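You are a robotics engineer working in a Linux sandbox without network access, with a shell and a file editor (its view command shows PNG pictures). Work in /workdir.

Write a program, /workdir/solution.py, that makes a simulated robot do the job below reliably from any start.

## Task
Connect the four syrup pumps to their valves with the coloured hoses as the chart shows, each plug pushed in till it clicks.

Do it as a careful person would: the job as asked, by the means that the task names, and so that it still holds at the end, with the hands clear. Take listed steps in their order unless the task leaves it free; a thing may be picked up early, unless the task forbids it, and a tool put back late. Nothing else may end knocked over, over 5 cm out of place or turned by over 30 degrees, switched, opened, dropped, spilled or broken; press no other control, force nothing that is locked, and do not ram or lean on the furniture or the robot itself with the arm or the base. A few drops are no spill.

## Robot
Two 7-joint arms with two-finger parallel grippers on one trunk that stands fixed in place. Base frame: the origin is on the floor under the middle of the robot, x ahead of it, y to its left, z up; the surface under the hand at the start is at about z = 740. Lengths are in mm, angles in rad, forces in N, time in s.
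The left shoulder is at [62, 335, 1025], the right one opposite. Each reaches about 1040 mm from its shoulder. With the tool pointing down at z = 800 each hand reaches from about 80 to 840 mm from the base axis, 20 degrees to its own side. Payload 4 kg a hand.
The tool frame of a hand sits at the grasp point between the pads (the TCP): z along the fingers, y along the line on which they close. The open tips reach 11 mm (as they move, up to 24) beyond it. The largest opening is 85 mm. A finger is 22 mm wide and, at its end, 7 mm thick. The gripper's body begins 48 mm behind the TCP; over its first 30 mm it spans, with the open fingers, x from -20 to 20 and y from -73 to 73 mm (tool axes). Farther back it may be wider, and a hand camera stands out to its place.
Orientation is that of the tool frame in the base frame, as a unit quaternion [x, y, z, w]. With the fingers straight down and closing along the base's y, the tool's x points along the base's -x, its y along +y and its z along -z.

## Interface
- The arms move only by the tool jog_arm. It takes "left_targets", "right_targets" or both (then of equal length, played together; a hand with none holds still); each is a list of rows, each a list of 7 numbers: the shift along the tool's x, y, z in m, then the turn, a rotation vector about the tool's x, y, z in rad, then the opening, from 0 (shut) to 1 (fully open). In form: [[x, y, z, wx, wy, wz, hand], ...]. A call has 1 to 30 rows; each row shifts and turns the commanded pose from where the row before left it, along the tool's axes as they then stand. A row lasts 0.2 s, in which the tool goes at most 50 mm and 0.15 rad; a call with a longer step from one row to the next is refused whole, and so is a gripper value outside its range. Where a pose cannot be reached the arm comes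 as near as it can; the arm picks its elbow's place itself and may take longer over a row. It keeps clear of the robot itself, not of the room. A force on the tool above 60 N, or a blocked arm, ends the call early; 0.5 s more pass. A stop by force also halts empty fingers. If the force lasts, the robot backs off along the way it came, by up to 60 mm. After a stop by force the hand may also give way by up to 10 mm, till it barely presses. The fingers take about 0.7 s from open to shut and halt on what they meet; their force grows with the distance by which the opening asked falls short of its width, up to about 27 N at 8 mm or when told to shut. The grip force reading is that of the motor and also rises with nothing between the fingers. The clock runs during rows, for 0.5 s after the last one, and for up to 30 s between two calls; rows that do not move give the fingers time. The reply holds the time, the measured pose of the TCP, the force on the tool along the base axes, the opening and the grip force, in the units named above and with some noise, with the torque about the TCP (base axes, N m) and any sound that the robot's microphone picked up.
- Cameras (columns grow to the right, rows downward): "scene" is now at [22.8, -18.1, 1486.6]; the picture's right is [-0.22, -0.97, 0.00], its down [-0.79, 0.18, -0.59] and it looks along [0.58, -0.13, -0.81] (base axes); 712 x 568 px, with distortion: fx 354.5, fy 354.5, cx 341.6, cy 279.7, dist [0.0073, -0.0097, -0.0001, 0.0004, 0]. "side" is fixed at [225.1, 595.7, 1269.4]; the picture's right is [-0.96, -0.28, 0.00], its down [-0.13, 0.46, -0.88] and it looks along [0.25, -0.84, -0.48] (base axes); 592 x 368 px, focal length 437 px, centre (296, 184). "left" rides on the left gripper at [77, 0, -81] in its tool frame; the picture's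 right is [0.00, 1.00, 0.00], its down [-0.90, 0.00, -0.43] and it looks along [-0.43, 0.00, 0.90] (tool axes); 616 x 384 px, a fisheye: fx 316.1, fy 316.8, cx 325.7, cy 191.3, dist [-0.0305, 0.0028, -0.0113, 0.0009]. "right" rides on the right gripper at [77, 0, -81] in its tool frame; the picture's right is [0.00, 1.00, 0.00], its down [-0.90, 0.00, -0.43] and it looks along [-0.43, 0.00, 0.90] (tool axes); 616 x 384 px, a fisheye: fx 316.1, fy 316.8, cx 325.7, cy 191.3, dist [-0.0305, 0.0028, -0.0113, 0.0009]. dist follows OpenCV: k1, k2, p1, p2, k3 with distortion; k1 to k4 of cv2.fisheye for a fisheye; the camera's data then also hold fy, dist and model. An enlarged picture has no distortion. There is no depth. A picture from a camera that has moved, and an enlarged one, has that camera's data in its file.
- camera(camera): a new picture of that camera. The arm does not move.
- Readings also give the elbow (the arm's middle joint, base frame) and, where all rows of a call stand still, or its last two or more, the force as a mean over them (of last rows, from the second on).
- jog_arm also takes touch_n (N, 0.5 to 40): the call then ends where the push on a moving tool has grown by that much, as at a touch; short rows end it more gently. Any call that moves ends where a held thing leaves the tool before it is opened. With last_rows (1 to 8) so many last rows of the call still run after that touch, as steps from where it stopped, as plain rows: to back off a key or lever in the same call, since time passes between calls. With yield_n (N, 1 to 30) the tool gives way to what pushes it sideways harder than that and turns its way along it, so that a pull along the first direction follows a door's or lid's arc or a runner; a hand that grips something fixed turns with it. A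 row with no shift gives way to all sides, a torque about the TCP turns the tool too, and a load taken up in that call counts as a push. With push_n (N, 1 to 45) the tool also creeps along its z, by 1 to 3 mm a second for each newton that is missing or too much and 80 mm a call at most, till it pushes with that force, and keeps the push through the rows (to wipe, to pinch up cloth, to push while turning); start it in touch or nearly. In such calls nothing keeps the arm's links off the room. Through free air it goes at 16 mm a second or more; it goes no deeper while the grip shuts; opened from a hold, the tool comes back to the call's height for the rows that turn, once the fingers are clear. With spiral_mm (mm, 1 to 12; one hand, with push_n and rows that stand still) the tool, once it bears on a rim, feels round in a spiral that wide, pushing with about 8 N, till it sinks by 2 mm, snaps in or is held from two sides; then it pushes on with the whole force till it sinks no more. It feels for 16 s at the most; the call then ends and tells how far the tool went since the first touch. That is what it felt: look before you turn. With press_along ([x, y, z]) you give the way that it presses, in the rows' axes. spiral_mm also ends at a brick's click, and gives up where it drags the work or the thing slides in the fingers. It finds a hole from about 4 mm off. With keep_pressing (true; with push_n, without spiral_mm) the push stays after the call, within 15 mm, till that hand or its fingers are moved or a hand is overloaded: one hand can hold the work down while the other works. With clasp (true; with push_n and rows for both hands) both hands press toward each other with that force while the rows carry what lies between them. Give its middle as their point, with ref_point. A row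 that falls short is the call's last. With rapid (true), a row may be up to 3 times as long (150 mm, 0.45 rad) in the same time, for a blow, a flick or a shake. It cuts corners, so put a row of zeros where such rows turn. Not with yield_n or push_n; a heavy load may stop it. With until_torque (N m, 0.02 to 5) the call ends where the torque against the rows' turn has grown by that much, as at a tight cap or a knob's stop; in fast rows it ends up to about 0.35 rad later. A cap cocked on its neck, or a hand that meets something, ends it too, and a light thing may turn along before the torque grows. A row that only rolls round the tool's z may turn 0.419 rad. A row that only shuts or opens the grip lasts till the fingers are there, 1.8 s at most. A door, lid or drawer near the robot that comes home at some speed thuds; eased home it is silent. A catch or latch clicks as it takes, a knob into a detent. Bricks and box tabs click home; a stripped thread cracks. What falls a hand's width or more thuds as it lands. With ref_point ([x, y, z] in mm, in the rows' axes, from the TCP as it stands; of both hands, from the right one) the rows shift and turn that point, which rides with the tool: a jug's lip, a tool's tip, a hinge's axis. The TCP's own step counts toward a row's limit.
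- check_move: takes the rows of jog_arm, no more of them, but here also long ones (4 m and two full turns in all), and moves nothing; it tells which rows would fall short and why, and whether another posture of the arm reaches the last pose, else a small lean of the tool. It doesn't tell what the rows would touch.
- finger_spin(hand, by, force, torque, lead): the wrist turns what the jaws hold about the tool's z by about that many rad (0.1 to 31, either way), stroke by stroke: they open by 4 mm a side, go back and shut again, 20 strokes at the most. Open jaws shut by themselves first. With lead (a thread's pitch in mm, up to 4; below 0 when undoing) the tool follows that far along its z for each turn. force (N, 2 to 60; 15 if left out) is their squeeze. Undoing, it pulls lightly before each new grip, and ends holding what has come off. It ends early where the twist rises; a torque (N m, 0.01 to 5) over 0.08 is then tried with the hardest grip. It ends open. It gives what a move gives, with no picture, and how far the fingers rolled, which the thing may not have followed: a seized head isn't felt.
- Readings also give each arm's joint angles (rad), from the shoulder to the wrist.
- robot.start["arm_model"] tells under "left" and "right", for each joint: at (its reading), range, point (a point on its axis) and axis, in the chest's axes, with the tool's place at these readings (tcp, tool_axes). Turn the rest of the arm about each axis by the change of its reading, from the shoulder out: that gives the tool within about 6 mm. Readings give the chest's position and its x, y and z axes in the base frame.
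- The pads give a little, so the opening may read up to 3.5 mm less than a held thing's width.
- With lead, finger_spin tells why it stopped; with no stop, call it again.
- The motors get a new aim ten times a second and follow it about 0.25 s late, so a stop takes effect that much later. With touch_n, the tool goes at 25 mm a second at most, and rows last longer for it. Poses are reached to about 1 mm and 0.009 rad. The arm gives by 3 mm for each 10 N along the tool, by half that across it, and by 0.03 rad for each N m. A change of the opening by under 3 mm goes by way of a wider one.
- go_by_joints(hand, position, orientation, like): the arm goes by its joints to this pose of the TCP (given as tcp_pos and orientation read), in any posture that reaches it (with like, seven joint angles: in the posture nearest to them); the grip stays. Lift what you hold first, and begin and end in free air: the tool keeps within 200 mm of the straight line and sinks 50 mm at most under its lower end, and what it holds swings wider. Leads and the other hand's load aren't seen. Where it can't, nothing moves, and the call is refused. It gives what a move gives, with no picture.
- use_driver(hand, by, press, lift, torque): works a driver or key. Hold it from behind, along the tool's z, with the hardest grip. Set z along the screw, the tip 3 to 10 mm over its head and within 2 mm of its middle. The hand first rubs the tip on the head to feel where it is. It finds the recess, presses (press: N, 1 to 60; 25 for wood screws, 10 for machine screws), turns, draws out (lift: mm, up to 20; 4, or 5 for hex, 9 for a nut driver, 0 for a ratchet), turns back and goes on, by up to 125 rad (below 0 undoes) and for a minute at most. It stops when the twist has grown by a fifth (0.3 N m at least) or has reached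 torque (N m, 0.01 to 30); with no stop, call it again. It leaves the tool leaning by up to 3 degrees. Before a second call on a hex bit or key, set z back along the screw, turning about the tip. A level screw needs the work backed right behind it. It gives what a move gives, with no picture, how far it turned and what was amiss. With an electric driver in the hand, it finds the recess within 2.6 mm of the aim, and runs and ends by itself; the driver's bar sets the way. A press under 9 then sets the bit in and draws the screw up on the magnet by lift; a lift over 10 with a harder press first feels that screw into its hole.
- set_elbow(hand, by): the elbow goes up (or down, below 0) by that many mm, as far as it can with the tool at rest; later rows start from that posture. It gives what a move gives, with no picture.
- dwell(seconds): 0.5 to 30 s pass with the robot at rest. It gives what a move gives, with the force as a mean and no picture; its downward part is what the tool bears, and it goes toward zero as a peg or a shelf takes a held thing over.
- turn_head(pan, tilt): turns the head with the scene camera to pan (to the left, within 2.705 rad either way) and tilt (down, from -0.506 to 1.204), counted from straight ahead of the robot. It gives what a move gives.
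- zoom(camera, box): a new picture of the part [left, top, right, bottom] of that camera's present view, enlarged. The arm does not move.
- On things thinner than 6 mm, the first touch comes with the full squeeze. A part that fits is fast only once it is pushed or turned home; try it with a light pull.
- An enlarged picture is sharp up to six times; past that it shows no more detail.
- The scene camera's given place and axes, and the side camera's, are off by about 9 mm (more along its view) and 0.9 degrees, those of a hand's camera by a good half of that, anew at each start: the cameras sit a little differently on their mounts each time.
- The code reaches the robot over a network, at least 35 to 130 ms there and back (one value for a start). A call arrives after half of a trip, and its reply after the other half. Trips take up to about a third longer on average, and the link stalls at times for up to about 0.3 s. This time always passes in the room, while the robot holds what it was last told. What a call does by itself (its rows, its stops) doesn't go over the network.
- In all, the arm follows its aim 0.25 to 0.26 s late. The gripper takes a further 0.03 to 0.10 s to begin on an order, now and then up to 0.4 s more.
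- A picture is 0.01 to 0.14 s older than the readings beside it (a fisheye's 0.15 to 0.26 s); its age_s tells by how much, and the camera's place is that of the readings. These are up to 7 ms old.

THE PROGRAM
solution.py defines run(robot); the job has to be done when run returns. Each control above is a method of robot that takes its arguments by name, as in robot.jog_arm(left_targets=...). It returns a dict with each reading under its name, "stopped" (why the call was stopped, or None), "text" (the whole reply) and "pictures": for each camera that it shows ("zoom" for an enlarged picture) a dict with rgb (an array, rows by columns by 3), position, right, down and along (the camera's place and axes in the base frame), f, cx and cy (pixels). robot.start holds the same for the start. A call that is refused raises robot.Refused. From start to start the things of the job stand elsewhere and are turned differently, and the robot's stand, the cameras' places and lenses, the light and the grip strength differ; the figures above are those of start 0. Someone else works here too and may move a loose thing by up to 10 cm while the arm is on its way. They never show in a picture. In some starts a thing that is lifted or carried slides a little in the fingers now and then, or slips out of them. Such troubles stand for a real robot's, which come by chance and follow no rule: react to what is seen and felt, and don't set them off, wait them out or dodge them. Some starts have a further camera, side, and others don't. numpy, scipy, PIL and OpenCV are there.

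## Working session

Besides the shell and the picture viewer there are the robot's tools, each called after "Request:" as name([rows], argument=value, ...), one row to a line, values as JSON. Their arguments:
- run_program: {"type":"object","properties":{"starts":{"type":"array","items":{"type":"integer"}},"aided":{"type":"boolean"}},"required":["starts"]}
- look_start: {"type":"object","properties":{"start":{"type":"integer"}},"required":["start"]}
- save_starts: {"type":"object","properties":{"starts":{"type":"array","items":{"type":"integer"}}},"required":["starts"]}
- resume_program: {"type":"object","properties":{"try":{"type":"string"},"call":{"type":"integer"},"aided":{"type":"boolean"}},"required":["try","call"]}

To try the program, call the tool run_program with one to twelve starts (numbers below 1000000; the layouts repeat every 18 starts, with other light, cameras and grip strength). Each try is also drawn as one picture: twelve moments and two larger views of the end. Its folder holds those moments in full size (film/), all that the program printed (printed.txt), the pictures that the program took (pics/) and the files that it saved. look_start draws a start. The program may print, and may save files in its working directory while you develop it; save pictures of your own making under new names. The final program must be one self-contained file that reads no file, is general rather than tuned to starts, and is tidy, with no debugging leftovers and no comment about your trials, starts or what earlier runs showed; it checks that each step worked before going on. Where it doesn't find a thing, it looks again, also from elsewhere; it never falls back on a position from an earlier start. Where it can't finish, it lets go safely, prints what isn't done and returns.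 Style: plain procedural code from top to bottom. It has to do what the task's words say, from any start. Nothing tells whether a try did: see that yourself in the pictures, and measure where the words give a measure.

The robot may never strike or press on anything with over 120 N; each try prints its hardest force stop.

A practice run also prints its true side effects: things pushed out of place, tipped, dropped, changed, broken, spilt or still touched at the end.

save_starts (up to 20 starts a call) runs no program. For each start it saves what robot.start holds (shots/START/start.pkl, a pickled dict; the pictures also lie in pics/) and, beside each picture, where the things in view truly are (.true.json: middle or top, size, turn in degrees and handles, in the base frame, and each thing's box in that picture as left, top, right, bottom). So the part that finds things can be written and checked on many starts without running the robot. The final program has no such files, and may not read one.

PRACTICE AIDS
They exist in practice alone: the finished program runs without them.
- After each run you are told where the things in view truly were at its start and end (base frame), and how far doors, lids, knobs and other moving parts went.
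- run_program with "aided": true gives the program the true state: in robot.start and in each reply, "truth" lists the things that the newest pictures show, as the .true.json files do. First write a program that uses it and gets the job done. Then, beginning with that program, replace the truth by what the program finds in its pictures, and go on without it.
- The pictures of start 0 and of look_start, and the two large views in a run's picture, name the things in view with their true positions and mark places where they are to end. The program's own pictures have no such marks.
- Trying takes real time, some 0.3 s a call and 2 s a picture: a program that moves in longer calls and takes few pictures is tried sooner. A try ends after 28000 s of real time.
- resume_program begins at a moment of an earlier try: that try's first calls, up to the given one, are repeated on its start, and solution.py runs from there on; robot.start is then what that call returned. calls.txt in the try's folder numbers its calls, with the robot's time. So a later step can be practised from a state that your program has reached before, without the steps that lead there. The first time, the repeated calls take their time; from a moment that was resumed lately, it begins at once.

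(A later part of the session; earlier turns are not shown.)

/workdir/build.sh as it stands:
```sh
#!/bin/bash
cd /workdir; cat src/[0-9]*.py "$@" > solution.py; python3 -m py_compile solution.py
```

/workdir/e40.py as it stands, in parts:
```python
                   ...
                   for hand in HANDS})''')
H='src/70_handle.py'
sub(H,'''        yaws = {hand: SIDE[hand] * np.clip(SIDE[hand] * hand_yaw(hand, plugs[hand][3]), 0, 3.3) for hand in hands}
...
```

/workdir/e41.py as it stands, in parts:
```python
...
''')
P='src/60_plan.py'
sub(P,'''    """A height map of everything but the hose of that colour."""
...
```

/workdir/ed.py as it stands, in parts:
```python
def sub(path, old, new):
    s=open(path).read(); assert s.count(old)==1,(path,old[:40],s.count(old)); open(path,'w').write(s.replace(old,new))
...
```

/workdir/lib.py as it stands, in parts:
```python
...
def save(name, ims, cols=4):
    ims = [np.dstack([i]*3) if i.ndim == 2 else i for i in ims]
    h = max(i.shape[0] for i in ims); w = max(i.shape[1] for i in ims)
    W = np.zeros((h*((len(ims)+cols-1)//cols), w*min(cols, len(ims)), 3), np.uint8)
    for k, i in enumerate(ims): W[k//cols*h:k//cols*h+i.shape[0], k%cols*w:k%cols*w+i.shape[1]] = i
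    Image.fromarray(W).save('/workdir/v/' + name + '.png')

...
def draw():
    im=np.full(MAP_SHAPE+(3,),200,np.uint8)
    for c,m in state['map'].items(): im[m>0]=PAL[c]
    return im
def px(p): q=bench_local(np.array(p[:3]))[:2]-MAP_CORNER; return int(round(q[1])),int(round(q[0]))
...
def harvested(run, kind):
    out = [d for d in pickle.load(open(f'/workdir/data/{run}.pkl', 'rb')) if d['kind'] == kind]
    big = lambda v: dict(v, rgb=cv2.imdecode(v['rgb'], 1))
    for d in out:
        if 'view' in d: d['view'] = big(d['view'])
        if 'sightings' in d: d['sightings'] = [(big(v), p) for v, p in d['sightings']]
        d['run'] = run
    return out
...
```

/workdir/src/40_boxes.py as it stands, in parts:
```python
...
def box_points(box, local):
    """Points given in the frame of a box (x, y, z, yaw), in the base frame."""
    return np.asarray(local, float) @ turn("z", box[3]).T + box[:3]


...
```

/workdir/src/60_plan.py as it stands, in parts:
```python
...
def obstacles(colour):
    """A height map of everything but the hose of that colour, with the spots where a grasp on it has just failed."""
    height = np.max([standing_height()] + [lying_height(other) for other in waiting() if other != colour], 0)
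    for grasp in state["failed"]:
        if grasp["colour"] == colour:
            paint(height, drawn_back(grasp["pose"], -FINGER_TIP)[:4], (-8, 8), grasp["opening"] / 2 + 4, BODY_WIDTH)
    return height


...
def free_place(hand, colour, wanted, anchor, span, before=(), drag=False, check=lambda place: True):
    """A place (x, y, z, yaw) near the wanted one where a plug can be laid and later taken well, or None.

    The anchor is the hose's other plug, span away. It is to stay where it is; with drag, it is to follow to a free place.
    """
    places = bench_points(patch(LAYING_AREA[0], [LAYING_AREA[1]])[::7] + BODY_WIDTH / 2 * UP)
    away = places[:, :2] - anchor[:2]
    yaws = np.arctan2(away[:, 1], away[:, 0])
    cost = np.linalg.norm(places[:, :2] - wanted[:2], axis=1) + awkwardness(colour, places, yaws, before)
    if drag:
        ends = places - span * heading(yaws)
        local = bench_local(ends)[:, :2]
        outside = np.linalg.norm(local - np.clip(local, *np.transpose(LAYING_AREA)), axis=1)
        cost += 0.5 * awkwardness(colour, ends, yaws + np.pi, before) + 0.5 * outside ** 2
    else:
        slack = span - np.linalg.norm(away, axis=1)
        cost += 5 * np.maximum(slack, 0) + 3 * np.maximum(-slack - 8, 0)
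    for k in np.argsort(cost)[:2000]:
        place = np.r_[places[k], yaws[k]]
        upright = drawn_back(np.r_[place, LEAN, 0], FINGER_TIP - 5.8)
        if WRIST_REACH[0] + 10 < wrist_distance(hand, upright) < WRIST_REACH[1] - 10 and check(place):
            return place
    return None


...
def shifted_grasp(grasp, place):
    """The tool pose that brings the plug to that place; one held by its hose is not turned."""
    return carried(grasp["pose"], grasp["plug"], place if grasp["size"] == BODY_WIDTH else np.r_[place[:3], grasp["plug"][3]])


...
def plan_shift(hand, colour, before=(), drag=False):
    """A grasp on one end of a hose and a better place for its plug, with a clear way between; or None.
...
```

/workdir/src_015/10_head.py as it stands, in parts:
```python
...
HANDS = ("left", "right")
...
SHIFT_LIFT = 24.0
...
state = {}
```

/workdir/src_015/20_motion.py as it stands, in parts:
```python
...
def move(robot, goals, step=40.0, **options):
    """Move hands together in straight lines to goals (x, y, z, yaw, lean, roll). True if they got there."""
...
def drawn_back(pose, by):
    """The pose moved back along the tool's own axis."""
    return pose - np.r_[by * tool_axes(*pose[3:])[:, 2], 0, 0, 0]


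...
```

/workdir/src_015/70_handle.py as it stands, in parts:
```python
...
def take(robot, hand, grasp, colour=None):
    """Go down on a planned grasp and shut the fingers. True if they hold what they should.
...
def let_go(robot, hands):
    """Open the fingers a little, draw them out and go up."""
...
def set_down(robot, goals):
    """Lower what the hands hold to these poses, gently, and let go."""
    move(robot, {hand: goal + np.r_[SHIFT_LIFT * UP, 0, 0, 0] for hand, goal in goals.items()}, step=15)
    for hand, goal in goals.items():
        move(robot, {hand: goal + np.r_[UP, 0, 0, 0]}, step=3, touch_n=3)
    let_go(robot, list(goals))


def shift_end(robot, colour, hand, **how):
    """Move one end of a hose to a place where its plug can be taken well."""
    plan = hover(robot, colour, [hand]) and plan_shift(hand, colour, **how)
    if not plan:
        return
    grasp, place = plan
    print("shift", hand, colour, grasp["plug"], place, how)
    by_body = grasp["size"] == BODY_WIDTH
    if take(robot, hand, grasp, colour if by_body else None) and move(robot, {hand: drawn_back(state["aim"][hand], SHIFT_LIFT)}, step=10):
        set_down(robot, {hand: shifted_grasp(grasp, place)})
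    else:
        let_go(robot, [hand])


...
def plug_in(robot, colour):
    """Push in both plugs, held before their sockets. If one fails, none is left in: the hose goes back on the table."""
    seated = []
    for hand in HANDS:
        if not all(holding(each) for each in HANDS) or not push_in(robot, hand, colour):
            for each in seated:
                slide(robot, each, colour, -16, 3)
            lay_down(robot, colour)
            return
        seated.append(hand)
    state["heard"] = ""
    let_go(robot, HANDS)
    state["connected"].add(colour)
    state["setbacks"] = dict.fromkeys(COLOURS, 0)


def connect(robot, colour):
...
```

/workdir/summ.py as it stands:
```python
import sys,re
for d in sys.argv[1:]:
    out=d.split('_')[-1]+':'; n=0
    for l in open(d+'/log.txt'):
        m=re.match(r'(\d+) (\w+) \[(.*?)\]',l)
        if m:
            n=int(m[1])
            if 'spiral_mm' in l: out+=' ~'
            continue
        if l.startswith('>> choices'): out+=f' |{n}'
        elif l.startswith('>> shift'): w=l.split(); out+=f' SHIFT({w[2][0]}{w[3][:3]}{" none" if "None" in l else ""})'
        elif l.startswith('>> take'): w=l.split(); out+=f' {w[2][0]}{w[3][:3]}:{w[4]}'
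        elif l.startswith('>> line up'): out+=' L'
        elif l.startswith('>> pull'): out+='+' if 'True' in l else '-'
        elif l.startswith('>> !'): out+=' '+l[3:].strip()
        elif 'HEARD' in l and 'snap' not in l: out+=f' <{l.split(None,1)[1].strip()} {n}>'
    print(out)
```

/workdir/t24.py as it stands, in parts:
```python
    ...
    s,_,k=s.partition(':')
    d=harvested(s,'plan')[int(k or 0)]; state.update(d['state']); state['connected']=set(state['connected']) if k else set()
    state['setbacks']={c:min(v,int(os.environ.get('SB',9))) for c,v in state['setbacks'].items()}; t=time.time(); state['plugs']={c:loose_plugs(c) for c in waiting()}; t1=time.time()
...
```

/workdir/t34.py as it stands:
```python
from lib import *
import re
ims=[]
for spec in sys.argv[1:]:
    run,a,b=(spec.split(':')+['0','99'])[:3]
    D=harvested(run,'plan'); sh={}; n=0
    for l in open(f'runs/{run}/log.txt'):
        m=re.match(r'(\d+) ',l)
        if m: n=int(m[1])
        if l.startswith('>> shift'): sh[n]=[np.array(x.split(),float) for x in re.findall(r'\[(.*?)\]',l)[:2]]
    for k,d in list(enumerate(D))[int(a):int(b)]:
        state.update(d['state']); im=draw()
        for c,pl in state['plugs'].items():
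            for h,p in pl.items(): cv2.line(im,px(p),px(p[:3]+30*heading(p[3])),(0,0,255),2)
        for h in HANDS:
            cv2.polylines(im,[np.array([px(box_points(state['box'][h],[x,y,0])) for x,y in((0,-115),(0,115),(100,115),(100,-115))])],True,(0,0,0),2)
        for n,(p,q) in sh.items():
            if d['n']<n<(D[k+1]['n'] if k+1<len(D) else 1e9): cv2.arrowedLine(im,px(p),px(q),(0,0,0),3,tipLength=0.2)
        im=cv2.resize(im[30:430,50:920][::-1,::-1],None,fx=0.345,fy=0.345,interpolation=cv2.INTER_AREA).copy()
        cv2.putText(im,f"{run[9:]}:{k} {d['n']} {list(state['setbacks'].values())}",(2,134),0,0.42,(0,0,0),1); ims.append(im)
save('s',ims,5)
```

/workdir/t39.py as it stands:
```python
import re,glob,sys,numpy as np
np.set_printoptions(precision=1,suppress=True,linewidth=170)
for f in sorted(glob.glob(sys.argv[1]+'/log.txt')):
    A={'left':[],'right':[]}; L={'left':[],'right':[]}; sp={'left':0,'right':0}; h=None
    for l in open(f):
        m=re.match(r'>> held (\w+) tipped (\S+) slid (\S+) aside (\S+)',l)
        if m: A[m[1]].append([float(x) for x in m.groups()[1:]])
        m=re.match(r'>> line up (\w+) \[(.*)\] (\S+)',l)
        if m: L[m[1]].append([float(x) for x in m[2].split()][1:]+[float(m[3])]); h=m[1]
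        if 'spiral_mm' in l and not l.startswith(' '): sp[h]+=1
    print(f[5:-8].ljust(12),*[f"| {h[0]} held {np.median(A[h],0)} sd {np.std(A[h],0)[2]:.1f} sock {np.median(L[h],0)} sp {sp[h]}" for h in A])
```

```bash
cd /workdir; cat > e42.py <<'E'
from ed import *
H='src/70_handle.py'
sub(H,'''    if take(robot, hand, grasp, colour if by_body else None) and move(robot, {hand: drawn_back(state["aim"][hand], SHIFT_LIFT)}, step=10):
        set_down(robot, {hand: shifted_grasp(grasp, place)})
    else:
        let_go(robot, [hand])''','''    if (take(robot, hand, grasp, colour if by_body else None)
            and move(robot, {hand: drawn_back(state["aim"][hand], SHIFT_LIFT)}, step=10)):
        state["failed"].clear()
        set_down(robot, {hand: shifted_grasp(grasp, place)})
    else:
        state["failed"].append((colour, grasp))
        let_go(robot, [hand])''')
sub(H,'''            let_go(robot, HANDS)
            if state["setbacks"][colour] % 2:
                shift_end(robot, colour, hand)
            return
''','''            state["failed"].append((colour, grasps[hand]))
            let_go(robot, HANDS)
            return
    state["failed"].clear()
''')
P='src/60_plan.py'
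sub(P,'''    for grasp in state["failed"]:
        if grasp["colour"] == colour:''','''    for tried, grasp in state["failed"]:
        if tried == colour:''')
sub(P,'np.argsort(cost)[:2000]','np.argsort(cost)')
s=open('t24.py').read().replace("state.update(d['state']);","state['failed']=[]; state.update(d['state']);"); open('t24.py','w').write(s)
E
python3 e42.py; cat > t45.py <<'E'
from lib import *
import time
ims=[]
for run,k,colour,hand in (('015_start32',0,'yellow','left'),('015_start32',11,'green','right'),('015_start41',1,'red','left'),('015_start21',0,'brown','right'),('015_start33',0,'red','left'),('015_start45',0,'brown','right')):
    state.update(harvested(run,'plan')[k]['state']); state['failed']=[]; im=draw()
    for i in range(3):
        t=time.time(); pl=plan_shift(hand,colour)
        if not pl: P(run,'none'); break
        g,p=pl; P(run,g['size'],np.linalg.norm(g['pose'][:2]-g['plug'][:2]).round(),np.linalg.norm(p[:2]-g['plug'][:2]).round(),round(time.time()-t,1))
        c=[(0,0,0),(0,0,255),(255,0,255)][i]; cv2.circle(im,px(g['pose']),7,c,2); cv2.arrowedLine(im,px(g['plug']),px(p),c,2); state['failed'].append((colour,g))
    for b in state['box'].values(): cv2.line(im,px(box_points(b,[0,-115,0])),px(box_points(b,[0,115,0])),(0,0,0),3)
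    ims.append(cv2.resize(im[30:430,60:900][::-1,::-1],None,fx=0.5,fy=0.5,interpolation=cv2.INTER_AREA))
save('s',ims,3)
E
python3 t45.py
```

```text
015_start32 17.7 5.0 44.0 0.3
015_start32 8.0 182.0 49.0 0.3
015_start32 8.0 205.0 54.0 0.3
015_start32 17.7 3.0 29.0 0.3
015_start32 none
015_start41 8.0 168.0 117.0 0.8
015_start41 8.0 190.0 119.0 0.4
015_start41 8.0 212.0 106.0 0.3
015_start21 8.0 98.0 116.0 0.6
015_start21 8.0 122.0 118.0 0.5
015_start21 8.0 214.0 97.0 0.6
015_start33 8.0 212.0 95.0 0.5
015_start33 8.0 243.0 97.0 0.5
015_start33 8.0 305.0 81.0 0.5
015_start45 17.7 10.0 153.0 0.3
015_start45 8.0 145.0 77.0 0.4
015_start45 none
```

View /workdir/v/s.png

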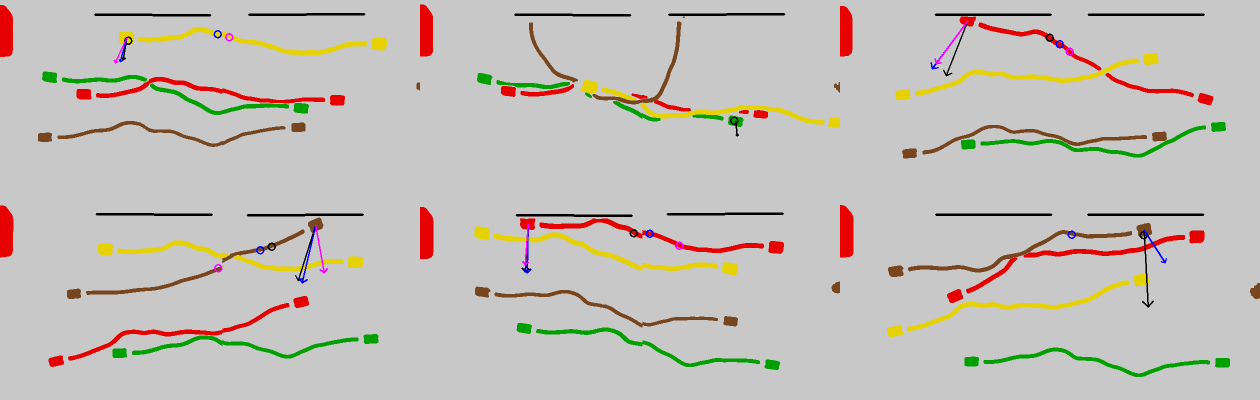

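```bash
cd /workdir; ./build.sh dev_log.py; rm -rf src_016; cp -r src src_016; python3 -c "import solution"
```

```text
(no output)
```

Request:
run_program(starts=[32,46,47,49,50,51,52,53,55,56,57,59])

```text
start 32: the program ran to its end; ended at 457 s after 276 calls; force stops 0; side effects: none; picture: runs/016_start32/film.png
truly, at the start (base frame, mm): brown hose middle [353.0, -75.0, 745.0]; brown plug middle [343.0, 184.0, 749.0], turned 2.0 degrees; brown plug middle [363.0, -333.0, 749.0], turned -178.0 degrees; yellow hose middle [534.0, -234.0, 745.0]; yellow plug middle [542.0, 25.0, 749.0], turned -2.0 degrees; yellow plug middle [527.0, -493.0, 749.0], turned 178.0 degrees; green hose middle [432.0, -82.0, 745.0]; green plug middle [464.0, 175.0, 749.0], turned -7.0 degrees; green plug middle [400.0, -339.0, 749.0], turned 173.0 degrees; red hose middle [433.0, -151.0, 747.0]; red plug middle [429.0, 107.0, 749.0], turned -2.0 degrees; red plug middle [416.0, -410.0, 749.0], turned 178.0 degrees
truly, at the end (base frame, mm): brown hose middle [465.0, -119.0, 776.0]; brown plug middle [584.0, 45.0, 785.0], turned -89.0 degrees; brown plug middle [583.0, -260.0, 785.0], turned -91.0 degrees; yellow hose middle [482.0, -197.0, 766.0]; yellow plug middle [584.0, -11.0, 785.0], turned -88.0 degrees; yellow plug middle [584.0, -369.0, 785.0], turned -92.0 degrees; green hose middle [479.0, -252.0, 776.0]; green plug middle [583.0, -66.0, 785.0], turned -88.0 degrees; green plug middle [584.0, -424.0, 785.0], turned -92.0 degrees; red hose middle [452.0, -232.0, 764.0]; red plug middle [584.0, -120.0, 785.0], turned -91.0 degrees; red plug middle [584.0, -315.0, 785.0], turned -89.0 degrees; thumb nut middle [480.0, 436.0, 832.0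], turned -90.0 degrees; clamp plate middle [480.0, 500.0, 820.0], turned -90.0 degrees; scrap tray middle [550.0, 300.0, 754.0], turned -90.0 degrees; leaflet middle [764.0, 500.0, 873.0], turned -90.0 degrees
{'left': array([588.9, -38.7, 740.7,   0. ]), 'right': array([ 589.8, -341.9,  740.4,    0. ])} {'brown': {'left': 0, 'right': 0}, 'yellow': {'left': 1, 'right': 2}, 'green': {'left': 2, 'right': 3}, 'red': {'left': 3, 'right': 1}}
All four hoses are connected.

start 46: the program ran to its end; ended at 333 s after 214 calls; force stops 0; side effects: none; picture: runs/016_start46/film.png
truly, at the start (base frame, mm): brown hose middle [481.0, -39.0, 745.0]; brown plug middle [505.0, 219.0, 749.0], turned -5.0 degrees; brown plug middle [457.0, -297.0, 749.0], turned 175.0 degrees; yellow hose middle [622.0, -117.0, 745.0]; yellow plug middle [616.0, 142.0, 749.0], turned 1.0 degrees; yellow plug middle [627.0, -376.0, 749.0], turned -179.0 degrees; green hose middle [398.0, 25.0, 745.0]; green plug middle [417.0, 283.0, 749.0], turned -4.0 degrees; green plug middle [379.0, -233.0, 749.0], turned 176.0 degrees; red hose middle [557.0, -15.0, 745.0]; red plug middle [578.0, 244.0, 749.0], turned -5.0 degrees; red plug middle [535.0, -273.0, 749.0], turned 175.0 degrees
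truly, at the end (base frame, mm): brown hose middle [567.0, -18.0, 770.0]; brown plug middle [684.0, 145.0, 785.0], turned -89.0 degrees; brown plug middle [684.0, -159.0, 785.0], turned -91.0 degrees; yellow hose middle [583.0, -96.0, 766.0]; yellow plug middle [684.0, 90.0, 785.0], turned -88.0 degrees; yellow plug middle [684.0, -269.0, 785.0], turned -92.0 degrees; green hose middle [580.0, -151.0, 778.0]; green plug middle [684.0, 35.0, 785.0], turned -88.0 degrees; green plug middle [684.0, -324.0, 785.0], turned -92.0 degrees; red hose middle [553.0, -133.0, 764.0]; red plug middle [684.0, -20.0, 785.0], turned -90.0 degrees; red plug middle [684.0, -215.0, 785.0], turned -90.0 degrees; thumb nut middle [580.0, 536.0, 832.0], turned -90.0 degrees; clamp plate middle [580.0, 600.0, 820.0], turned -90.0 degrees; scrap tray middle [650.0, 400.0, 754.0], turned -90.0 degrees
{'left': array([689.7,  63. , 739.6,  -0. ]), 'right': array([ 691.5, -242.4,  744. ,    0. ])} {'brown': {'left': 0, 'right': 0}, 'yellow': {'left': 1, 'right': 2}, 'green': {'left': 2, 'right': 3}, 'red': {'left': 3, 'right': 1}}
All four hoses are connected.

start 47: the program ran to its end; ended at 467 s after 288 calls; force stops 0; side effects: none; picture: runs/016_start47/film.png
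truly, at the start (base frame, mm): brown hose middle [368.0, 47.0, 745.0]; brown plug middle [349.0, 305.0, 749.0], turned 4.0 degrees; brown plug middle [386.0, -211.0, 749.0], turned -176.0 degrees; yellow hose middle [458.0, 47.0, 745.0]; yellow plug middle [432.0, 305.0, 749.0], turned 6.0 degrees; yellow plug middle [484.0, -210.0, 749.0], turned -174.0 degrees; green hose middle [297.0, 81.0, 745.0]; green plug middle [296.0, 340.0, 749.0], turned 0.0 degrees; green plug middle [298.0, -178.0, 749.0], turned -180.0 degrees; red hose middle [485.0, -69.0, 747.0]; red plug middle [400.0, 178.0, 749.0], turned 14.0 degrees; red plug middle [527.0, -325.0, 749.0], turned -166.0 degrees; scrap tray middle [550.0, 450.0, 754.0], turned -90.0 degrees; hose chart middle [822.0, -87.0, 873.0], turned -88.0 degrees
truly, at the end (base frame, mm): brown hose middle [467.0, 31.0, 772.0]; brown plug middle [584.0, 195.0, 785.0], turned -89.0 degrees; brown plug middle [584.0, -110.0, 785.0], turned -91.0 degrees; yellow hose middle [481.0, -47.0, 774.0]; yellow plug middle [583.0, 139.0, 785.0], turned -88.0 degrees; yellow plug middle [584.0, -219.0, 785.0], turned -92.0 degrees; green hose middle [478.0, -101.0, 780.0]; green plug middle [583.0, 84.0, 785.0], turned -88.0 degrees; green plug middle [583.0, -274.0, 785.0], turned -92.0 degrees; red hose middle [451.0, -69.0, 762.0]; red plug middle [584.0, 30.0, 785.0], turned -91.0 degrees; red plug middle [584.0, -165.0, 785.0], turned -89.0 degrees; thumb nut middle [480.0, 586.0, 832.0], turned -90.0 degrees; scrap tray middle [550.0, 450.0, 754.0], turned -90.0 degrees; clamp plate middle [480.0, 650.0, 820.0], turned -90.0 degrees
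{'left': array([589.3, 112.1, 737.8,  -0. ]), 'right': array([ 590.2, -192.2,  740.6,    0. ])} {'brown': {'left': 0, 'right': 0}, 'yellow': {'left': 1, 'right': 2}, 'green': {'left': 2, 'right': 3}, 'red': {'left': 3, 'right': 1}}
All four hoses are connected.

start 49: the program ran to its end; ended at 337 s after 217 calls; force stops 0; side effects: none; picture: runs/016_start49/film.png
truly, at the start (base frame, mm): brown hose middle [527.0, 27.0, 745.0]; brown plug middle [541.0, 286.0, 749.0], turned -3.0 degrees; brown plug middle [513.0, -231.0, 749.0], turned 177.0 degrees; yellow hose middle [628.0, 55.0, 745.0]; yellow plug middle [602.0, 313.0, 749.0], turned 6.0 degrees; yellow plug middle [655.0, -202.0, 749.0], turned -174.0 degrees; green hose middle [403.0, 80.0, 745.0]; green plug middle [417.0, 339.0, 749.0], turned -3.0 degrees; green plug middle [389.0, -178.0, 749.0], turned 177.0 degrees; red hose middle [466.0, 5.0, 745.0]; red plug middle [484.0, 263.0, 749.0], turned -4.0 degrees; red plug middle [447.0, -253.0, 749.0], turned 176.0 degrees
truly, at the end (base frame, mm): brown hose middle [568.0, 31.0, 765.0]; brown plug middle [684.0, 195.0, 785.0], turned -89.0 degrees; brown plug middle [684.0, -109.0, 785.0], turned -91.0 degrees; yellow hose middle [583.0, -47.0, 767.0]; yellow plug middle [684.0, 140.0, 785.0], turned -88.0 degrees; yellow plug middle [684.0, -219.0, 785.0], turned -92.0 degrees; green hose middle [580.0, -101.0, 778.0]; green plug middle [684.0, 85.0, 785.0], turned -88.0 degrees; green plug middle [684.0, -274.0, 785.0], turned -92.0 degrees; red hose middle [553.0, -84.0, 767.0]; red plug middle [684.0, 30.0, 785.0], turned -90.0 degrees; red plug middle [684.0, -165.0, 785.0], turned -89.0 degrees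; thumb nut middle [580.0, 586.0, 832.0], turned -90.0 degrees; scrap tray middle [650.0, 450.0, 754.0], turned -90.0 degrees; clamp plate middle [580.0, 650.0, 820.0], turned -90.0 degrees
{'left': array([689.1, 112.2, 737.6,   0. ]), 'right': array([ 690.9, -192.2,  739.7,    0. ])} {'brown': {'left': 0, 'right': 0}, 'yellow': {'left': 1, 'right': 2}, 'green': {'left': 2, 'right': 3}, 'red': {'left': 3, 'right': 1}}
All four hoses are connected.

start 50: the program ran to its end; ended at 649 s after 374 calls; force stops 0; side effects: none; picture: runs/016_start50/film.png
truly, at the start (base frame, mm): brown hose middle [353.0, -75.0, 745.0]; brown plug middle [343.0, 184.0, 749.0], turned 2.0 degrees; brown plug middle [363.0, -333.0, 749.0], turned -178.0 degrees; yellow hose middle [534.0, -234.0, 745.0]; yellow plug middle [542.0, 25.0, 749.0], turned -2.0 degrees; yellow plug middle [527.0, -493.0, 749.0], turned 178.0 degrees; green hose middle [432.0, -82.0, 745.0]; green plug middle [464.0, 175.0, 749.0], turned -7.0 degrees; green plug middle [400.0, -339.0, 749.0], turned 173.0 degrees; red hose middle [433.0, -150.0, 747.0]; red plug middle [429.0, 108.0, 749.0], turned -1.0 degrees; red plug middle [416.0, -410.0, 749.0], turned 178.0 degrees; scrap tray middle [550.0, 300.0, 754.0], turned -90.0 degrees; thumb nut middle [480.0, 436.0, 832.0], turned -90.0 degrees
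truly, at the end (base frame, mm): brown hose middle [466.0, -119.0, 771.0]; brown plug middle [584.0, 45.0, 785.0], turned -89.0 degrees; brown plug middle [584.0, -260.0, 785.0], turned -91.0 degrees; yellow hose middle [482.0, -198.0, 768.0]; yellow plug middle [584.0, -10.0, 785.0], turned -88.0 degrees; yellow plug middle [584.0, -369.0, 785.0], turned -92.0 degrees; green hose middle [480.0, -251.0, 779.0]; green plug middle [583.0, -65.0, 785.0], turned -88.0 degrees; green plug middle [584.0, -424.0, 785.0], turned -92.0 degrees; red hose middle [452.0, -231.0, 765.0]; red plug middle [583.0, -120.0, 785.0], turned -91.0 degrees; red plug middle [584.0, -315.0, 785.0], turned -89.0 degrees; thumb nut middle [480.0, 436.0, 832.0], turned -90.0 degrees; clamp plate middle [480.0, 500.0, 820.0], turned -90.0 degrees; scrap tray middle [550.0, 300.0, 754.0], turned -90.0 degrees; leaflet middle [764.0, 500.0, 873.0], turned -90.0 degrees
{'left': array([589.6, -37.2, 739.5,   0. ]), 'right': array([ 590. , -342.7,  739.5,   -0. ])} {'brown': {'left': 0, 'right': 0}, 'yellow': {'left': 1, 'right': 2}, 'green': {'left': 2, 'right': 3}, 'red': {'left': 3, 'right': 1}}
All four hoses are connected.

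start 51: the program ran to its end; ended at 552 s after 342 calls; force stops 0; side effects: none; picture: runs/016_start51/film.png
truly, at the start (base frame, mm): brown hose middle [405.0, 46.0, 745.0]; brown plug middle [438.0, 303.0, 749.0], turned -7.0 degrees; brown plug middle [372.0, -211.0, 749.0], turned 173.0 degrees; yellow hose middle [515.0, 46.0, 745.0]; yellow plug middle [555.0, 303.0, 749.0], turned -10.0 degrees; yellow plug middle [476.0, -210.0, 749.0], turned 171.0 degrees; green hose middle [326.0, -37.0, 745.0]; green plug middle [366.0, 219.0, 749.0], turned -9.0 degrees; green plug middle [286.0, -293.0, 749.0], turned 171.0 degrees; red hose middle [548.0, -44.0, 745.0]; red plug middle [576.0, 213.0, 749.0], turned -5.0 degrees; red plug middle [518.0, -301.0, 749.0], turned 174.0 degrees
truly, at the end (base frame, mm): brown hose middle [466.0, 31.0, 772.0]; brown plug middle [584.0, 195.0, 785.0], turned -89.0 degrees; brown plug middle [583.0, -109.0, 785.0], turned -91.0 degrees; yellow hose middle [481.0, -46.0, 773.0]; yellow plug middle [584.0, 140.0, 785.0], turned -88.0 degrees; yellow plug middle [583.0, -219.0, 785.0], turned -93.0 degrees; green hose middle [479.0, -101.0, 780.0]; green plug middle [584.0, 85.0, 785.0], turned -88.0 degrees; green plug middle [583.0, -274.0, 785.0], turned -92.0 degrees; red hose middle [454.0, -84.0, 761.0]; red plug middle [584.0, 30.0, 785.0], turned -90.0 degrees; red plug middle [584.0, -165.0, 785.0], turned -90.0 degrees; thumb nut middle [480.0, 586.0, 832.0], turned -90.0 degrees; scrap tray middle [550.0, 450.0, 754.0], turned -90.0 degrees; clamp plate middle [480.0, 650.0, 820.0], turned -90.0 degrees
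{'left': array([588.7, 112.9, 738.3,   0. ]), 'right': array([ 589. , -191.9,  738.8,   -0. ])} {'brown': {'left': 0, 'right': 0}, 'yellow': {'left': 1, 'right': 2}, 'green': {'left': 2, 'right': 3}, 'red': {'left': 3, 'right': 1}}
All four hoses are connected.

start 52: the program ran to its end; ended at 327 s after 217 calls; force stops 0; side effects: none; picture: runs/016_start52/film.png
truly, at the start (base frame, mm): brown hose middle [439.0, -163.0, 745.0]; brown plug middle [448.0, 96.0, 749.0], turned -2.0 degrees; brown plug middle [429.0, -422.0, 749.0], turned 178.0 degrees; yellow hose middle [604.0, -22.0, 745.0]; yellow plug middle [651.0, 234.0, 749.0], turned -8.0 degrees; yellow plug middle [582.0, -279.0, 749.0], turned 172.0 degrees; green hose middle [361.0, -139.0, 745.0]; green plug middle [377.0, 119.0, 749.0], turned -4.0 degrees; green plug middle [344.0, -398.0, 749.0], turned 176.0 degrees; red hose middle [407.0, -5.0, 747.0]; red plug middle [346.0, 245.0, 751.0], turned 12.0 degrees; red plug middle [443.0, -263.0, 749.0], turned -170.0 degrees; scrap tray middle [600.0, 350.0, 754.0], turned -90.0 degrees; thumb nut middle [530.0, 486.0, 832.0], turned -90.0 degrees
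truly, at the end (base frame, mm): brown hose middle [517.0, -69.0, 772.0]; brown plug middle [634.0, 95.0, 785.0], turned -89.0 degrees; brown plug middle [634.0, -210.0, 785.0], turned -91.0 degrees; yellow hose middle [531.0, -146.0, 769.0]; yellow plug middle [633.0, 39.0, 785.0], turned -87.0 degrees; yellow plug middle [634.0, -319.0, 785.0], turned -92.0 degrees; green hose middle [529.0, -200.0, 780.0]; green plug middle [634.0, -15.0, 785.0], turned -88.0 degrees; green plug middle [634.0, -374.0, 785.0], turned -92.0 degrees; red hose middle [502.0, -182.0, 766.0]; red plug middle [633.0, -69.0, 785.0], turned -91.0 degrees; red plug middle [634.0, -265.0, 785.0], turned -90.0 degrees; thumb nut middle [530.0, 486.0, 832.0], turned -90.0 degrees; clamp plate middle [530.0, 550.0, 820.0], turned -90.0 degrees; water valve middle [530.0, 518.0, 795.0], turned -90.0 degrees; scrap tray middle [600.0, 350.0, 754.0], turned -90.0 degrees
{'left': array([639. ,  12. , 739.8,  -0. ]), 'right': array([ 640.7, -294. ,  739.8,   -0. ])} {'brown': {'left': 0, 'right': 0}, 'yellow': {'left': 1, 'right': 2}, 'green': {'left': 2, 'right': 3}, 'red': {'left': 3, 'right': 1}}
All four hoses are connected.

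start 53: the program ran to its end; ended at 355 s after 234 calls; force stops 0; side effects: none; picture: runs/016_start53/film.png
truly, at the start (base frame, mm): brown hose middle [414.0, -22.0, 745.0]; brown plug middle [402.0, 237.0, 749.0], turned 3.0 degrees; brown plug middle [425.0, -281.0, 749.0], turned -177.0 degrees; yellow hose middle [601.0, 20.0, 745.0]; yellow plug middle [625.0, 278.0, 749.0], turned -6.0 degrees; yellow plug middle [578.0, -238.0, 749.0], turned 175.0 degrees; green hose middle [337.0, 72.0, 745.0]; green plug middle [332.0, 331.0, 749.0], turned 1.0 degrees; green plug middle [342.0, -187.0, 749.0], turned -179.0 degrees; red hose middle [487.0, 15.0, 745.0]; red plug middle [492.0, 274.0, 749.0], turned -1.0 degrees; red plug middle [481.0, -244.0, 749.0], turned 179.0 degrees
truly, at the end (base frame, mm): brown hose middle [516.0, 32.0, 772.0]; brown plug middle [633.0, 195.0, 785.0], turned -89.0 degrees; brown plug middle [633.0, -109.0, 785.0], turned -91.0 degrees; yellow hose middle [532.0, -46.0, 768.0]; yellow plug middle [634.0, 140.0, 785.0], turned -88.0 degrees; yellow plug middle [634.0, -219.0, 785.0], turned -92.0 degrees; green hose middle [529.0, -101.0, 779.0]; green plug middle [634.0, 85.0, 785.0], turned -88.0 degrees; green plug middle [634.0, -274.0, 785.0], turned -92.0 degrees; red hose middle [503.0, -84.0, 767.0]; red plug middle [634.0, 30.0, 785.0], turned -90.0 degrees; red plug middle [634.0, -165.0, 785.0], turned -90.0 degrees; thumb nut middle [530.0, 586.0, 832.0], turned -90.0 degrees; scrap tray middle [600.0, 450.0, 754.0], turned -90.0 degrees; clamp plate middle [530.0, 650.0, 820.0], turned -90.0 degrees
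{'left': array([639.5, 112.8, 738. ,   0. ]), 'right': array([ 639.9, -192.4,  740.1,    0. ])} {'brown': {'left': 0, 'right': 0}, 'yellow': {'left': 1, 'right': 2}, 'green': {'left': 2, 'right': 3}, 'red': {'left': 3, 'right': 1}}
All four hoses are connected.

start 55: the program ran to its end; ended at 432 s after 273 calls; force stops 0; side effects: none; picture: runs/016_start55/film.png
truly, at the start (base frame, mm): brown hose middle [387.0, 5.0, 745.0]; brown plug middle [428.0, 261.0, 749.0], turned -9.0 degrees; brown plug middle [346.0, -251.0, 749.0], turned 171.0 degrees; yellow hose middle [525.0, -28.0, 745.0]; yellow plug middle [524.0, 231.0, 749.0], turned 0.0 degrees; yellow plug middle [526.0, -287.0, 749.0], turned -180.0 degrees; green hose middle [304.0, -64.0, 745.0]; green plug middle [290.0, 194.0, 749.0], turned 3.0 degrees; green plug middle [317.0, -323.0, 749.0], turned -177.0 degrees; red hose middle [492.0, -103.0, 745.0]; red plug middle [465.0, 155.0, 749.0], turned 6.0 degrees; red plug middle [519.0, -360.0, 749.0], turned -174.0 degrees; scrap tray middle [550.0, 400.0, 754.0], turned -90.0 degrees; thumb nut middle [480.0, 536.0, 832.0], turned -90.0 degrees
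truly, at the end (base frame, mm): brown hose middle [467.0, -18.0, 770.0]; brown plug middle [584.0, 145.0, 785.0], turned -89.0 degrees; brown plug middle [584.0, -159.0, 785.0], turned -91.0 degrees; yellow hose middle [483.0, -97.0, 766.0]; yellow plug middle [584.0, 90.0, 785.0], turned -88.0 degrees; yellow plug middle [584.0, -269.0, 785.0], turned -92.0 degrees; green hose middle [480.0, -151.0, 777.0]; green plug middle [584.0, 35.0, 785.0], turned -88.0 degrees; green plug middle [584.0, -324.0, 785.0], turned -92.0 degrees; red hose middle [453.0, -133.0, 764.0]; red plug middle [584.0, -20.0, 785.0], turned -90.0 degrees; red plug middle [584.0, -215.0, 785.0], turned -90.0 degrees; thumb nut middle [480.0, 536.0, 832.0], turned -90.0 degrees; scrap tray middle [550.0, 400.0, 754.0], turned -90.0 degrees; water valve middle [480.0, 568.0, 795.0], turned -90.0 degrees; clamp plate middle [480.0, 600.0, 820.0], turned -90.0 degrees
{'left': array([588.8,  62.1, 738.3,  -0. ]), 'right': array([ 590. , -241.7,  740.4,   -0. ])} {'brown': {'left': 0, 'right': 0}, 'yellow': {'left': 1, 'right': 2}, 'green': {'left': 2, 'right': 3}, 'red': {'left': 3, 'right': 1}}
All four hoses are connected.

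start 56: the program ran to its end; ended at 654 s after 385 calls; force stops 0; side effects: none; picture: runs/016_start56/film.png
truly, at the start (base frame, mm): brown hose middle [337.0, 4.0, 745.0]; brown plug middle [385.0, 259.0, 749.0], turned -11.0 degrees; brown plug middle [288.0, -250.0, 749.0], turned 169.0 degrees; yellow hose middle [459.0, -31.0, 745.0]; yellow plug middle [489.0, 226.0, 749.0], turned -7.0 degrees; yellow plug middle [433.0, -288.0, 749.0], turned 176.0 degrees; green hose middle [355.0, -138.0, 747.0]; green plug middle [350.0, 121.0, 750.0], turned 2.0 degrees; green plug middle [355.0, -397.0, 749.0], turned -180.0 degrees; red hose middle [417.0, -113.0, 745.0]; red plug middle [413.0, 146.0, 749.0], turned 1.0 degrees; red plug middle [419.0, -372.0, 749.0], turned -179.0 degrees
truly, at the end (base frame, mm): brown hose middle [416.0, -19.0, 773.0]; brown plug middle [533.0, 145.0, 785.0], turned -89.0 degrees; brown plug middle [533.0, -160.0, 785.0], turned -91.0 degrees; yellow hose middle [431.0, -97.0, 769.0]; yellow plug middle [534.0, 90.0, 785.0], turned -87.0 degrees; yellow plug middle [534.0, -269.0, 785.0], turned -92.0 degrees; green hose middle [430.0, -152.0, 774.0]; green plug middle [534.0, 34.0, 785.0], turned -87.0 degrees; green plug middle [534.0, -324.0, 785.0], turned -92.0 degrees; red hose middle [403.0, -134.0, 762.0]; red plug middle [533.0, -20.0, 784.0], turned -90.0 degrees; red plug middle [533.0, -215.0, 785.0], turned -90.0 degrees; thumb nut middle [430.0, 536.0, 832.0], turned -90.0 degrees; scrap tray middle [500.0, 400.0, 754.0], turned -90.0 degrees; clamp plate middle [430.0, 600.0, 820.0], turned -90.0 degrees
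{'left': array([539.3,  63.4, 739.8,  -0. ]), 'right': array([ 540.1, -241.5,  739.5,    0. ])} {'brown': {'left': 0, 'right': 0}, 'yellow': {'left': 1, 'right': 2}, 'green': {'left': 2, 'right': 3}, 'red': {'left': 3, 'right': 1}}
All four hoses are connected.

start 57: the program ran to its end; ended at 392 s after 256 calls; force stops 0; side effects: none; picture: runs/016_start57/film.png
truly, at the start (base frame, mm): brown hose middle [577.0, -28.0, 757.0]; brown plug middle [529.0, 227.0, 750.0], turned -85.0 degrees; brown plug middle [668.0, -271.0, 749.0], turned 115.0 degrees; yellow hose middle [606.0, -92.0, 745.0]; yellow plug middle [620.0, 167.0, 749.0], turned -3.0 degrees; yellow plug middle [592.0, -350.0, 749.0], turned 177.0 degrees; green hose middle [428.0, -122.0, 745.0]; green plug middle [414.0, 137.0, 749.0], turned 3.0 degrees; green plug middle [441.0, -380.0, 749.0], turned -177.0 degrees; red hose middle [456.0, 9.0, 745.0]; red plug middle [395.0, 261.0, 749.0], turned 13.0 degrees; red plug middle [516.0, -243.0, 749.0], turned -167.0 degrees
truly, at the end (base frame, mm): brown hose middle [567.0, -19.0, 765.0]; brown plug middle [684.0, 145.0, 785.0], turned -89.0 degrees; brown plug middle [683.0, -159.0, 785.0], turned -91.0 degrees; yellow hose middle [583.0, -97.0, 767.0]; yellow plug middle [684.0, 90.0, 785.0], turned -88.0 degrees; yellow plug middle [684.0, -269.0, 785.0], turned -92.0 degrees; green hose middle [579.0, -150.0, 778.0]; green plug middle [684.0, 35.0, 785.0], turned -88.0 degrees; green plug middle [683.0, -324.0, 785.0], turned -92.0 degrees; red hose middle [552.0, -133.0, 767.0]; red plug middle [684.0, -20.0, 785.0], turned -90.0 degrees; red plug middle [683.0, -215.0, 785.0], turned -90.0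 degrees; thumb nut middle [580.0, 536.0, 832.0], turned -90.0 degrees; clamp plate middle [580.0, 600.0, 820.0], turned -90.0 degrees; scrap tray middle [650.0, 400.0, 754.0], turned -90.0 degrees
{'left': array([689.1,  62.9, 738.7,  -0. ]), 'right': array([ 690.4, -242.3,  741.1,   -0. ])} {'brown': {'left': 0, 'right': 0}, 'yellow': {'left': 1, 'right': 2}, 'green': {'left': 2, 'right': 3}, 'red': {'left': 3, 'right': 1}}
All four hoses are connected.

start 59: the program ran to its end; ended at 420 s after 271 calls; force stops 0; side effects: none; picture: runs/016_start59/film.png
truly, at the start (base frame, mm): brown hose middle [442.0, -17.0, 745.0]; brown plug middle [410.0, 238.0, 749.0], turned 4.0 degrees; brown plug middle [447.0, -279.0, 749.0], turned -176.0 degrees; yellow hose middle [584.0, 8.0, 748.0]; yellow plug middle [522.0, 261.0, 749.0], turned 10.0 degrees; yellow plug middle [660.0, -240.0, 750.0], turned -163.0 degrees; green hose middle [430.0, -140.0, 745.0]; green plug middle [428.0, 122.0, 749.0], turned 4.0 degrees; green plug middle [466.0, -395.0, 749.0], turned -175.0 degrees; red hose middle [596.0, -123.0, 745.0]; red plug middle [679.0, 123.0, 749.0], turned -19.0 degrees; red plug middle [517.0, -369.0, 749.0], turned 164.0 degrees
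truly, at the end (base frame, mm): brown hose middle [566.0, -19.0, 774.0]; brown plug middle [684.0, 145.0, 785.0], turned -90.0 degrees; brown plug middle [684.0, -160.0, 785.0], turned -89.0 degrees; yellow hose middle [583.0, -97.0, 765.0]; yellow plug middle [684.0, 90.0, 785.0], turned -88.0 degrees; yellow plug middle [684.0, -269.0, 785.0], turned -92.0 degrees; green hose middle [579.0, -152.0, 776.0]; green plug middle [683.0, 34.0, 785.0], turned -87.0 degrees; green plug middle [684.0, -324.0, 785.0], turned -92.0 degrees; red hose middle [554.0, -134.0, 763.0]; red plug middle [684.0, -20.0, 785.0], turned -90.0 degrees; red plug middle [684.0, -215.0, 785.0], turned -89.0 degrees; thumb nut middle [580.0, 536.0, 832.0], turned -90.0 degrees; water valve middle [580.0, 568.0, 795.0], turned -90.0 degrees; clamp plate middle [580.0, 600.0, 820.0], turned -90.0 degrees; scrap tray middle [650.0, 400.0, 754.0], turned -90.0 degrees
{'left': array([689.8,  62.3, 739. ,  -0. ]), 'right': array([ 690.1, -242.9,  740.5,    0. ])} {'brown': {'left': 0, 'right': 0}, 'yellow': {'left': 1, 'right': 2}, 'green': {'left': 2, 'right': 3}, 'red': {'left': 3, 'right': 1}}
All four hoses are connected.
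```

```bash
cd /workdir; python3 summ.py runs/016_start*; python3 t39.py 'runs/016_*'; grep -h ">> fingers" runs/016_*/log.txt | cut -d' ' -f3- | tr '\n' ';'; for s in 50 56 51; do python3 harvest.py 016_start$s src_016 & done; wait; python3 t34.py 016_start50 016_start56 016_start51
```

```text
start32: |34 SHIFT(lyel) lyel:-0.8 |51 lyel:0.8 ryel:-0.4 L+ L+ |93 lred:-0.7 rred:-0.5 L+ L+ |135 SHIFT(rgre) rhos:-0.8 |151 SHIFT(rgre) rhos:0.8 ! strayed right |170 SHIFT(lgre) lgre:-0.6 |187 lgre:-0.0 rgre:-0.4 L+ L+ |229 ! strayed right lbro:-0.3 rbro:0.0 L+ L+
start46: |34 lyel:-0.1 ryel:-0.4 L ~+ L+ |78 lred:0.4 rred:-0.2 L ~+ L+ |122 lbro:-0.6 rbro:-0.1 L ~+ L ~+ |168 lgre:-0.1 rgre:-0.2 L ~+ L+
start47: |36 SHIFT(lred) lred:0.2 |53 lred:0.2 rred:-0.1 L ~+ L+ |97 SHIFT(ryel) ryel:4.6 |110 SHIFT(ryel) rhos:-0.8 |126 SHIFT(lyel) lyel:0.5 |143 lyel:0.7 ryel:1.3 L+ L+ |185 lbro:0.2 rbro:0.7 L+ L+ |227 SHIFT(lgre) lgre:0.1 |244 lgre:0.5 rgre:-0.2 L ~+ L+
start49: |34 SHIFT(ryel) ryel:-0.7 |51 lyel:-1.0 ryel:1.1 L+ L+ |92 lbro:0.5 rbro:1.0 L+ L+ |133 lred:-0.8 rred:-0.2 L+ L+ |174 lgre:-0.2 rgre:-0.2 L+ L+
start50: |34 SHIFT(lyel) lyel:0.2 |51 SHIFT(ryel) ryel:0.4 |68 lyel:0.1 ryel:0.1 L+ L+ |109 lred:0.6 rred:0.1 L+ L+ |151 SHIFT(rgre) rhos:0.4 |167 SHIFT(rgre) rhos:-0.2 ! strayed right |186 SHIFT(lgre) lgre:-0.4 |203 SHIFT(rgre) rhos:0.6 |219 SHIFT(rgre) rhos:0.4 |235 SHIFT(lgre) lgre:-0.2 |252 SHIFT(rbro) rbro:-0.5 |269 ! poor right SHIFT(rbro) rbro:0.0 |289 lbro:-0.4 rbro:0.0 L+ L+ |330 lgre:-0.2 rgre:-1.1 L+ L+
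start51: |34 SHIFT(lred) lhos:-0.6 |50 SHIFT(rred) rred:-0.2 |67 SHIFT(rred) rred:-0.4 |84 SHIFT(lred) lred:-0.2 |101 lred:0.1 rred:-0.1 L+ L+ |142 lyel:0.3 ryel:0.2 L+ L+ |183 ! poor right SHIFT(rbro) rbro:-0.2 |203 lbro:-0.3 rbro:-0.2 <thud 222> ! lay down ['right'] |237 lbro:-0.3 rbro:-0.2 L+ L+ |279 SHIFT(rgre) rgre:0.3 |296 lgre:-0.4 rgre:0.6 L ~+ L+
start52: |34 SHIFT(ryel) ryel:-0.7 |51 lyel:-1.5 ryel:-0.1 L+ L+ |92 lred:-0.4 rred:-0.4 L+ L+ |133 lbro:0.1 rbro:-0.1 L+ L+ |174 lgre:0.4 rgre:-0.8 L+ L+
start53: |34 SHIFT(lyel) lyel:0.1 |51 SHIFT(ryel) ryel:0.2 |68 lyel:0.3 ryel:-0.2 L+ L+ |109 lred:-0.4 rred:0.8 L+ L+ |150 lbro:-0.1 rbro:0.1 L+ L+ |191 lgre:-0.7 rgre:0.9 L+ L+
start55: |34 SHIFT(ryel) rhos:1.0 |50 SHIFT(lyel) lyel:-0.7 |67 lyel:1.4 ryel:0.5 L ~+ L+ |111 lred:-0.1 rred:1.7 L+ L+ |152 lbro:0.1 rbro:0.0 ! lay down ['left'] |185 lbro:-0.4 rbro:-0.2 L ~+ L+ |228 lgre:-1.1 rgre:0.7 L ~+ L+
start56: |34 SHIFT(lyel) lyel:-0.1 |51 lyel:-0.8 ryel:-0.5 ! lay down ['left'] ! strayed right |87 SHIFT(lyel) lyel:-0.5 |104 SHIFT(ryel) rhos:0.4 |120 SHIFT(ryel) rhos:0.3 ! strayed right |139 SHIFT(lyel) lyel:-0.2 |156 ! poor right SHIFT(rred) rred:-0.4 |176 lred:-0.3 rred:-0.7 L+ L+ |217 lyel:0.4 ryel:0.1 L+ L+ |258 SHIFT(lgre) lgre:0.0 |275 lgre:0.2 rgre:-0.5 L ~+ L+ |318 ! strayed right lbro:0.2 ! strayed right rbro:0.3 L+ L ~ ! miss L ~ ! miss L ~+
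start57: |34 SHIFT(rbro) rhos:0.5 |50 lyel:0.9 ryel:-0.1 L ~+ L+ |94 SHIFT(rbro) rhos:1.2 |110 SHIFT(rbro) rbro:0.9 |127 lbro:0.5 rbro:1.0 L+ L ~+ |170 lred:-0.4 rred:-0.4 L ~+ L+ |213 lgre:0.0 rgre:1.4 L+ L+
start59: |34 SHIFT(ryel) ryel:-0.5 |51 SHIFT(lred) lhos:-0.1 |67 SHIFT(ryel) ryel:-0.7 |84 lyel:0.1 ryel:-0.5 L+ L+ |126 lred:-0.7 rred:0.1 L+ L+ |168 SHIFT(lgre) lgre:-0.2 |185 lgre:0.0 rgre:0.2 L+ L+ |226 lbro:-0.3 rbro:0.1 L+ L+
016_start32  | l held [0.9 0.1 0.2] sd 0.1 sock [1.6 0.8 1.3] sp 0 | r held [ 0.5 -0.2  0.6] sd 0.3 sock [-0.2 -0.3 -0.4] sp 0
016_start46  | l held [ 0.3 -0.3  0.6] sd 0.2 sock [ 0.1  0.4 -0.6] sp 4 | r held [ 0.5 -0.1  0.2] sd 0.4 sock [ 0.4 -0.1  0.2] sp 1
016_start47  | l held [ 0.1 -0.3  0.5] sd 0.4 sock [0.9 0.1 0.2] sp 2 | r held [0.2 0.4 0.5] sd 0.2 sock [ 0.2 -0.6 -0.2] sp 0
016_start49  | l held [ 0.3 -0.5 -0.3] sd 0.2 sock [ 0.5 -0.3  0.6] sp 0 | r held [0.4 0.  0.5] sd 0.2 sock [ 0.5 -0.8  0.1] sp 0
016_start50  | l held [ 0.9 -0.3  0.6] sd 0.2 sock [ 0.6 -0.6 -0.2] sp 0 | r held [ 0.   0.2 -0.2] sd 0.3 sock [ 0.2 -0.3  0.6] sp 0
016_start51  | l held [ 0.1 -0.3  0.1] sd 0.3 sock [ 0.1 -0.4 -0.3] sp 1 | r held [-0.1 -0.1  0.1] sd 0.3 sock [-0.2 -0.5 -0.2] sp 0
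016_start52  | l held [ 0.4 -0.2 -0.1] sd 0.3 sock [0.7 0.4 0.6] sp 0 | r held [-0.1  0.1 -1.3] sd 0.3 sock [ 0.5 -0.3  1.6] sp 0
016_start53  | l held [ 0.  -0.5  0.7] sd 0.2 sock [ 0.3 -0.1 -0.1] sp 0 | r held [ 0.2  0.2 -0.2] sd 0.3 sock [ 0.3 -0.6  0.6] sp 0
016_start55  | l held [ 0.2 -0.1  0.3] sd 0.2 sock [ 0.8 -0.7  0.4] sp 3 | r held [0.3 0.3 0.3] sd 0.3 sock [-0.3 -0.2 -0.5] sp 0
016_start56  | l held [ 0.5 -0.4  0.5] sd 0.2 sock [-0.3 -0.2 -0.8] sp 1 | r held [-0.4  0.3  0.8] sd 0.2 sock [-0.1 -0.1 -0.9] sp 3
016_start57  | l held [ 0.3 -0.3  1. ] sd 0.2 sock [ 0.7  0.2 -0.2] sp 2 | r held [ 0.1 -0.1  0.6] sd 0.1 sock [ 0.8 -0.2  0.2] sp 1
016_start59  | l held [ 0.1  0.1 -0.2] sd 0.4 sock [0.4 0.4 0.3] sp 0 | r held [-0.1  0.2  0.6] sd 0.3 sock [ 1.6 -0.2  0.9] sp 0
left 1.2 0.72;right -0.4 0.71;left -1.1 0.74;right -0.1 0.71;left 1.2 0.79;right 0.2 0.69;left 1.3 0.77;right -0.0 0.69;left 0.6 0.77;right -0.3 0.72;left 1.1 0.81;right 0.2 0.68;left 1.0 0.7;right 1.5 0.73;left 2.0 0.73;right 0.5 0.68;left 2.3 0.75;right 0.1 0.83;left -1.8 0.74;right 0.1 0.74;left 1.1 0.92;right 0.5 0.65;left -0.6 0.73;right 1.9 0.65;
```

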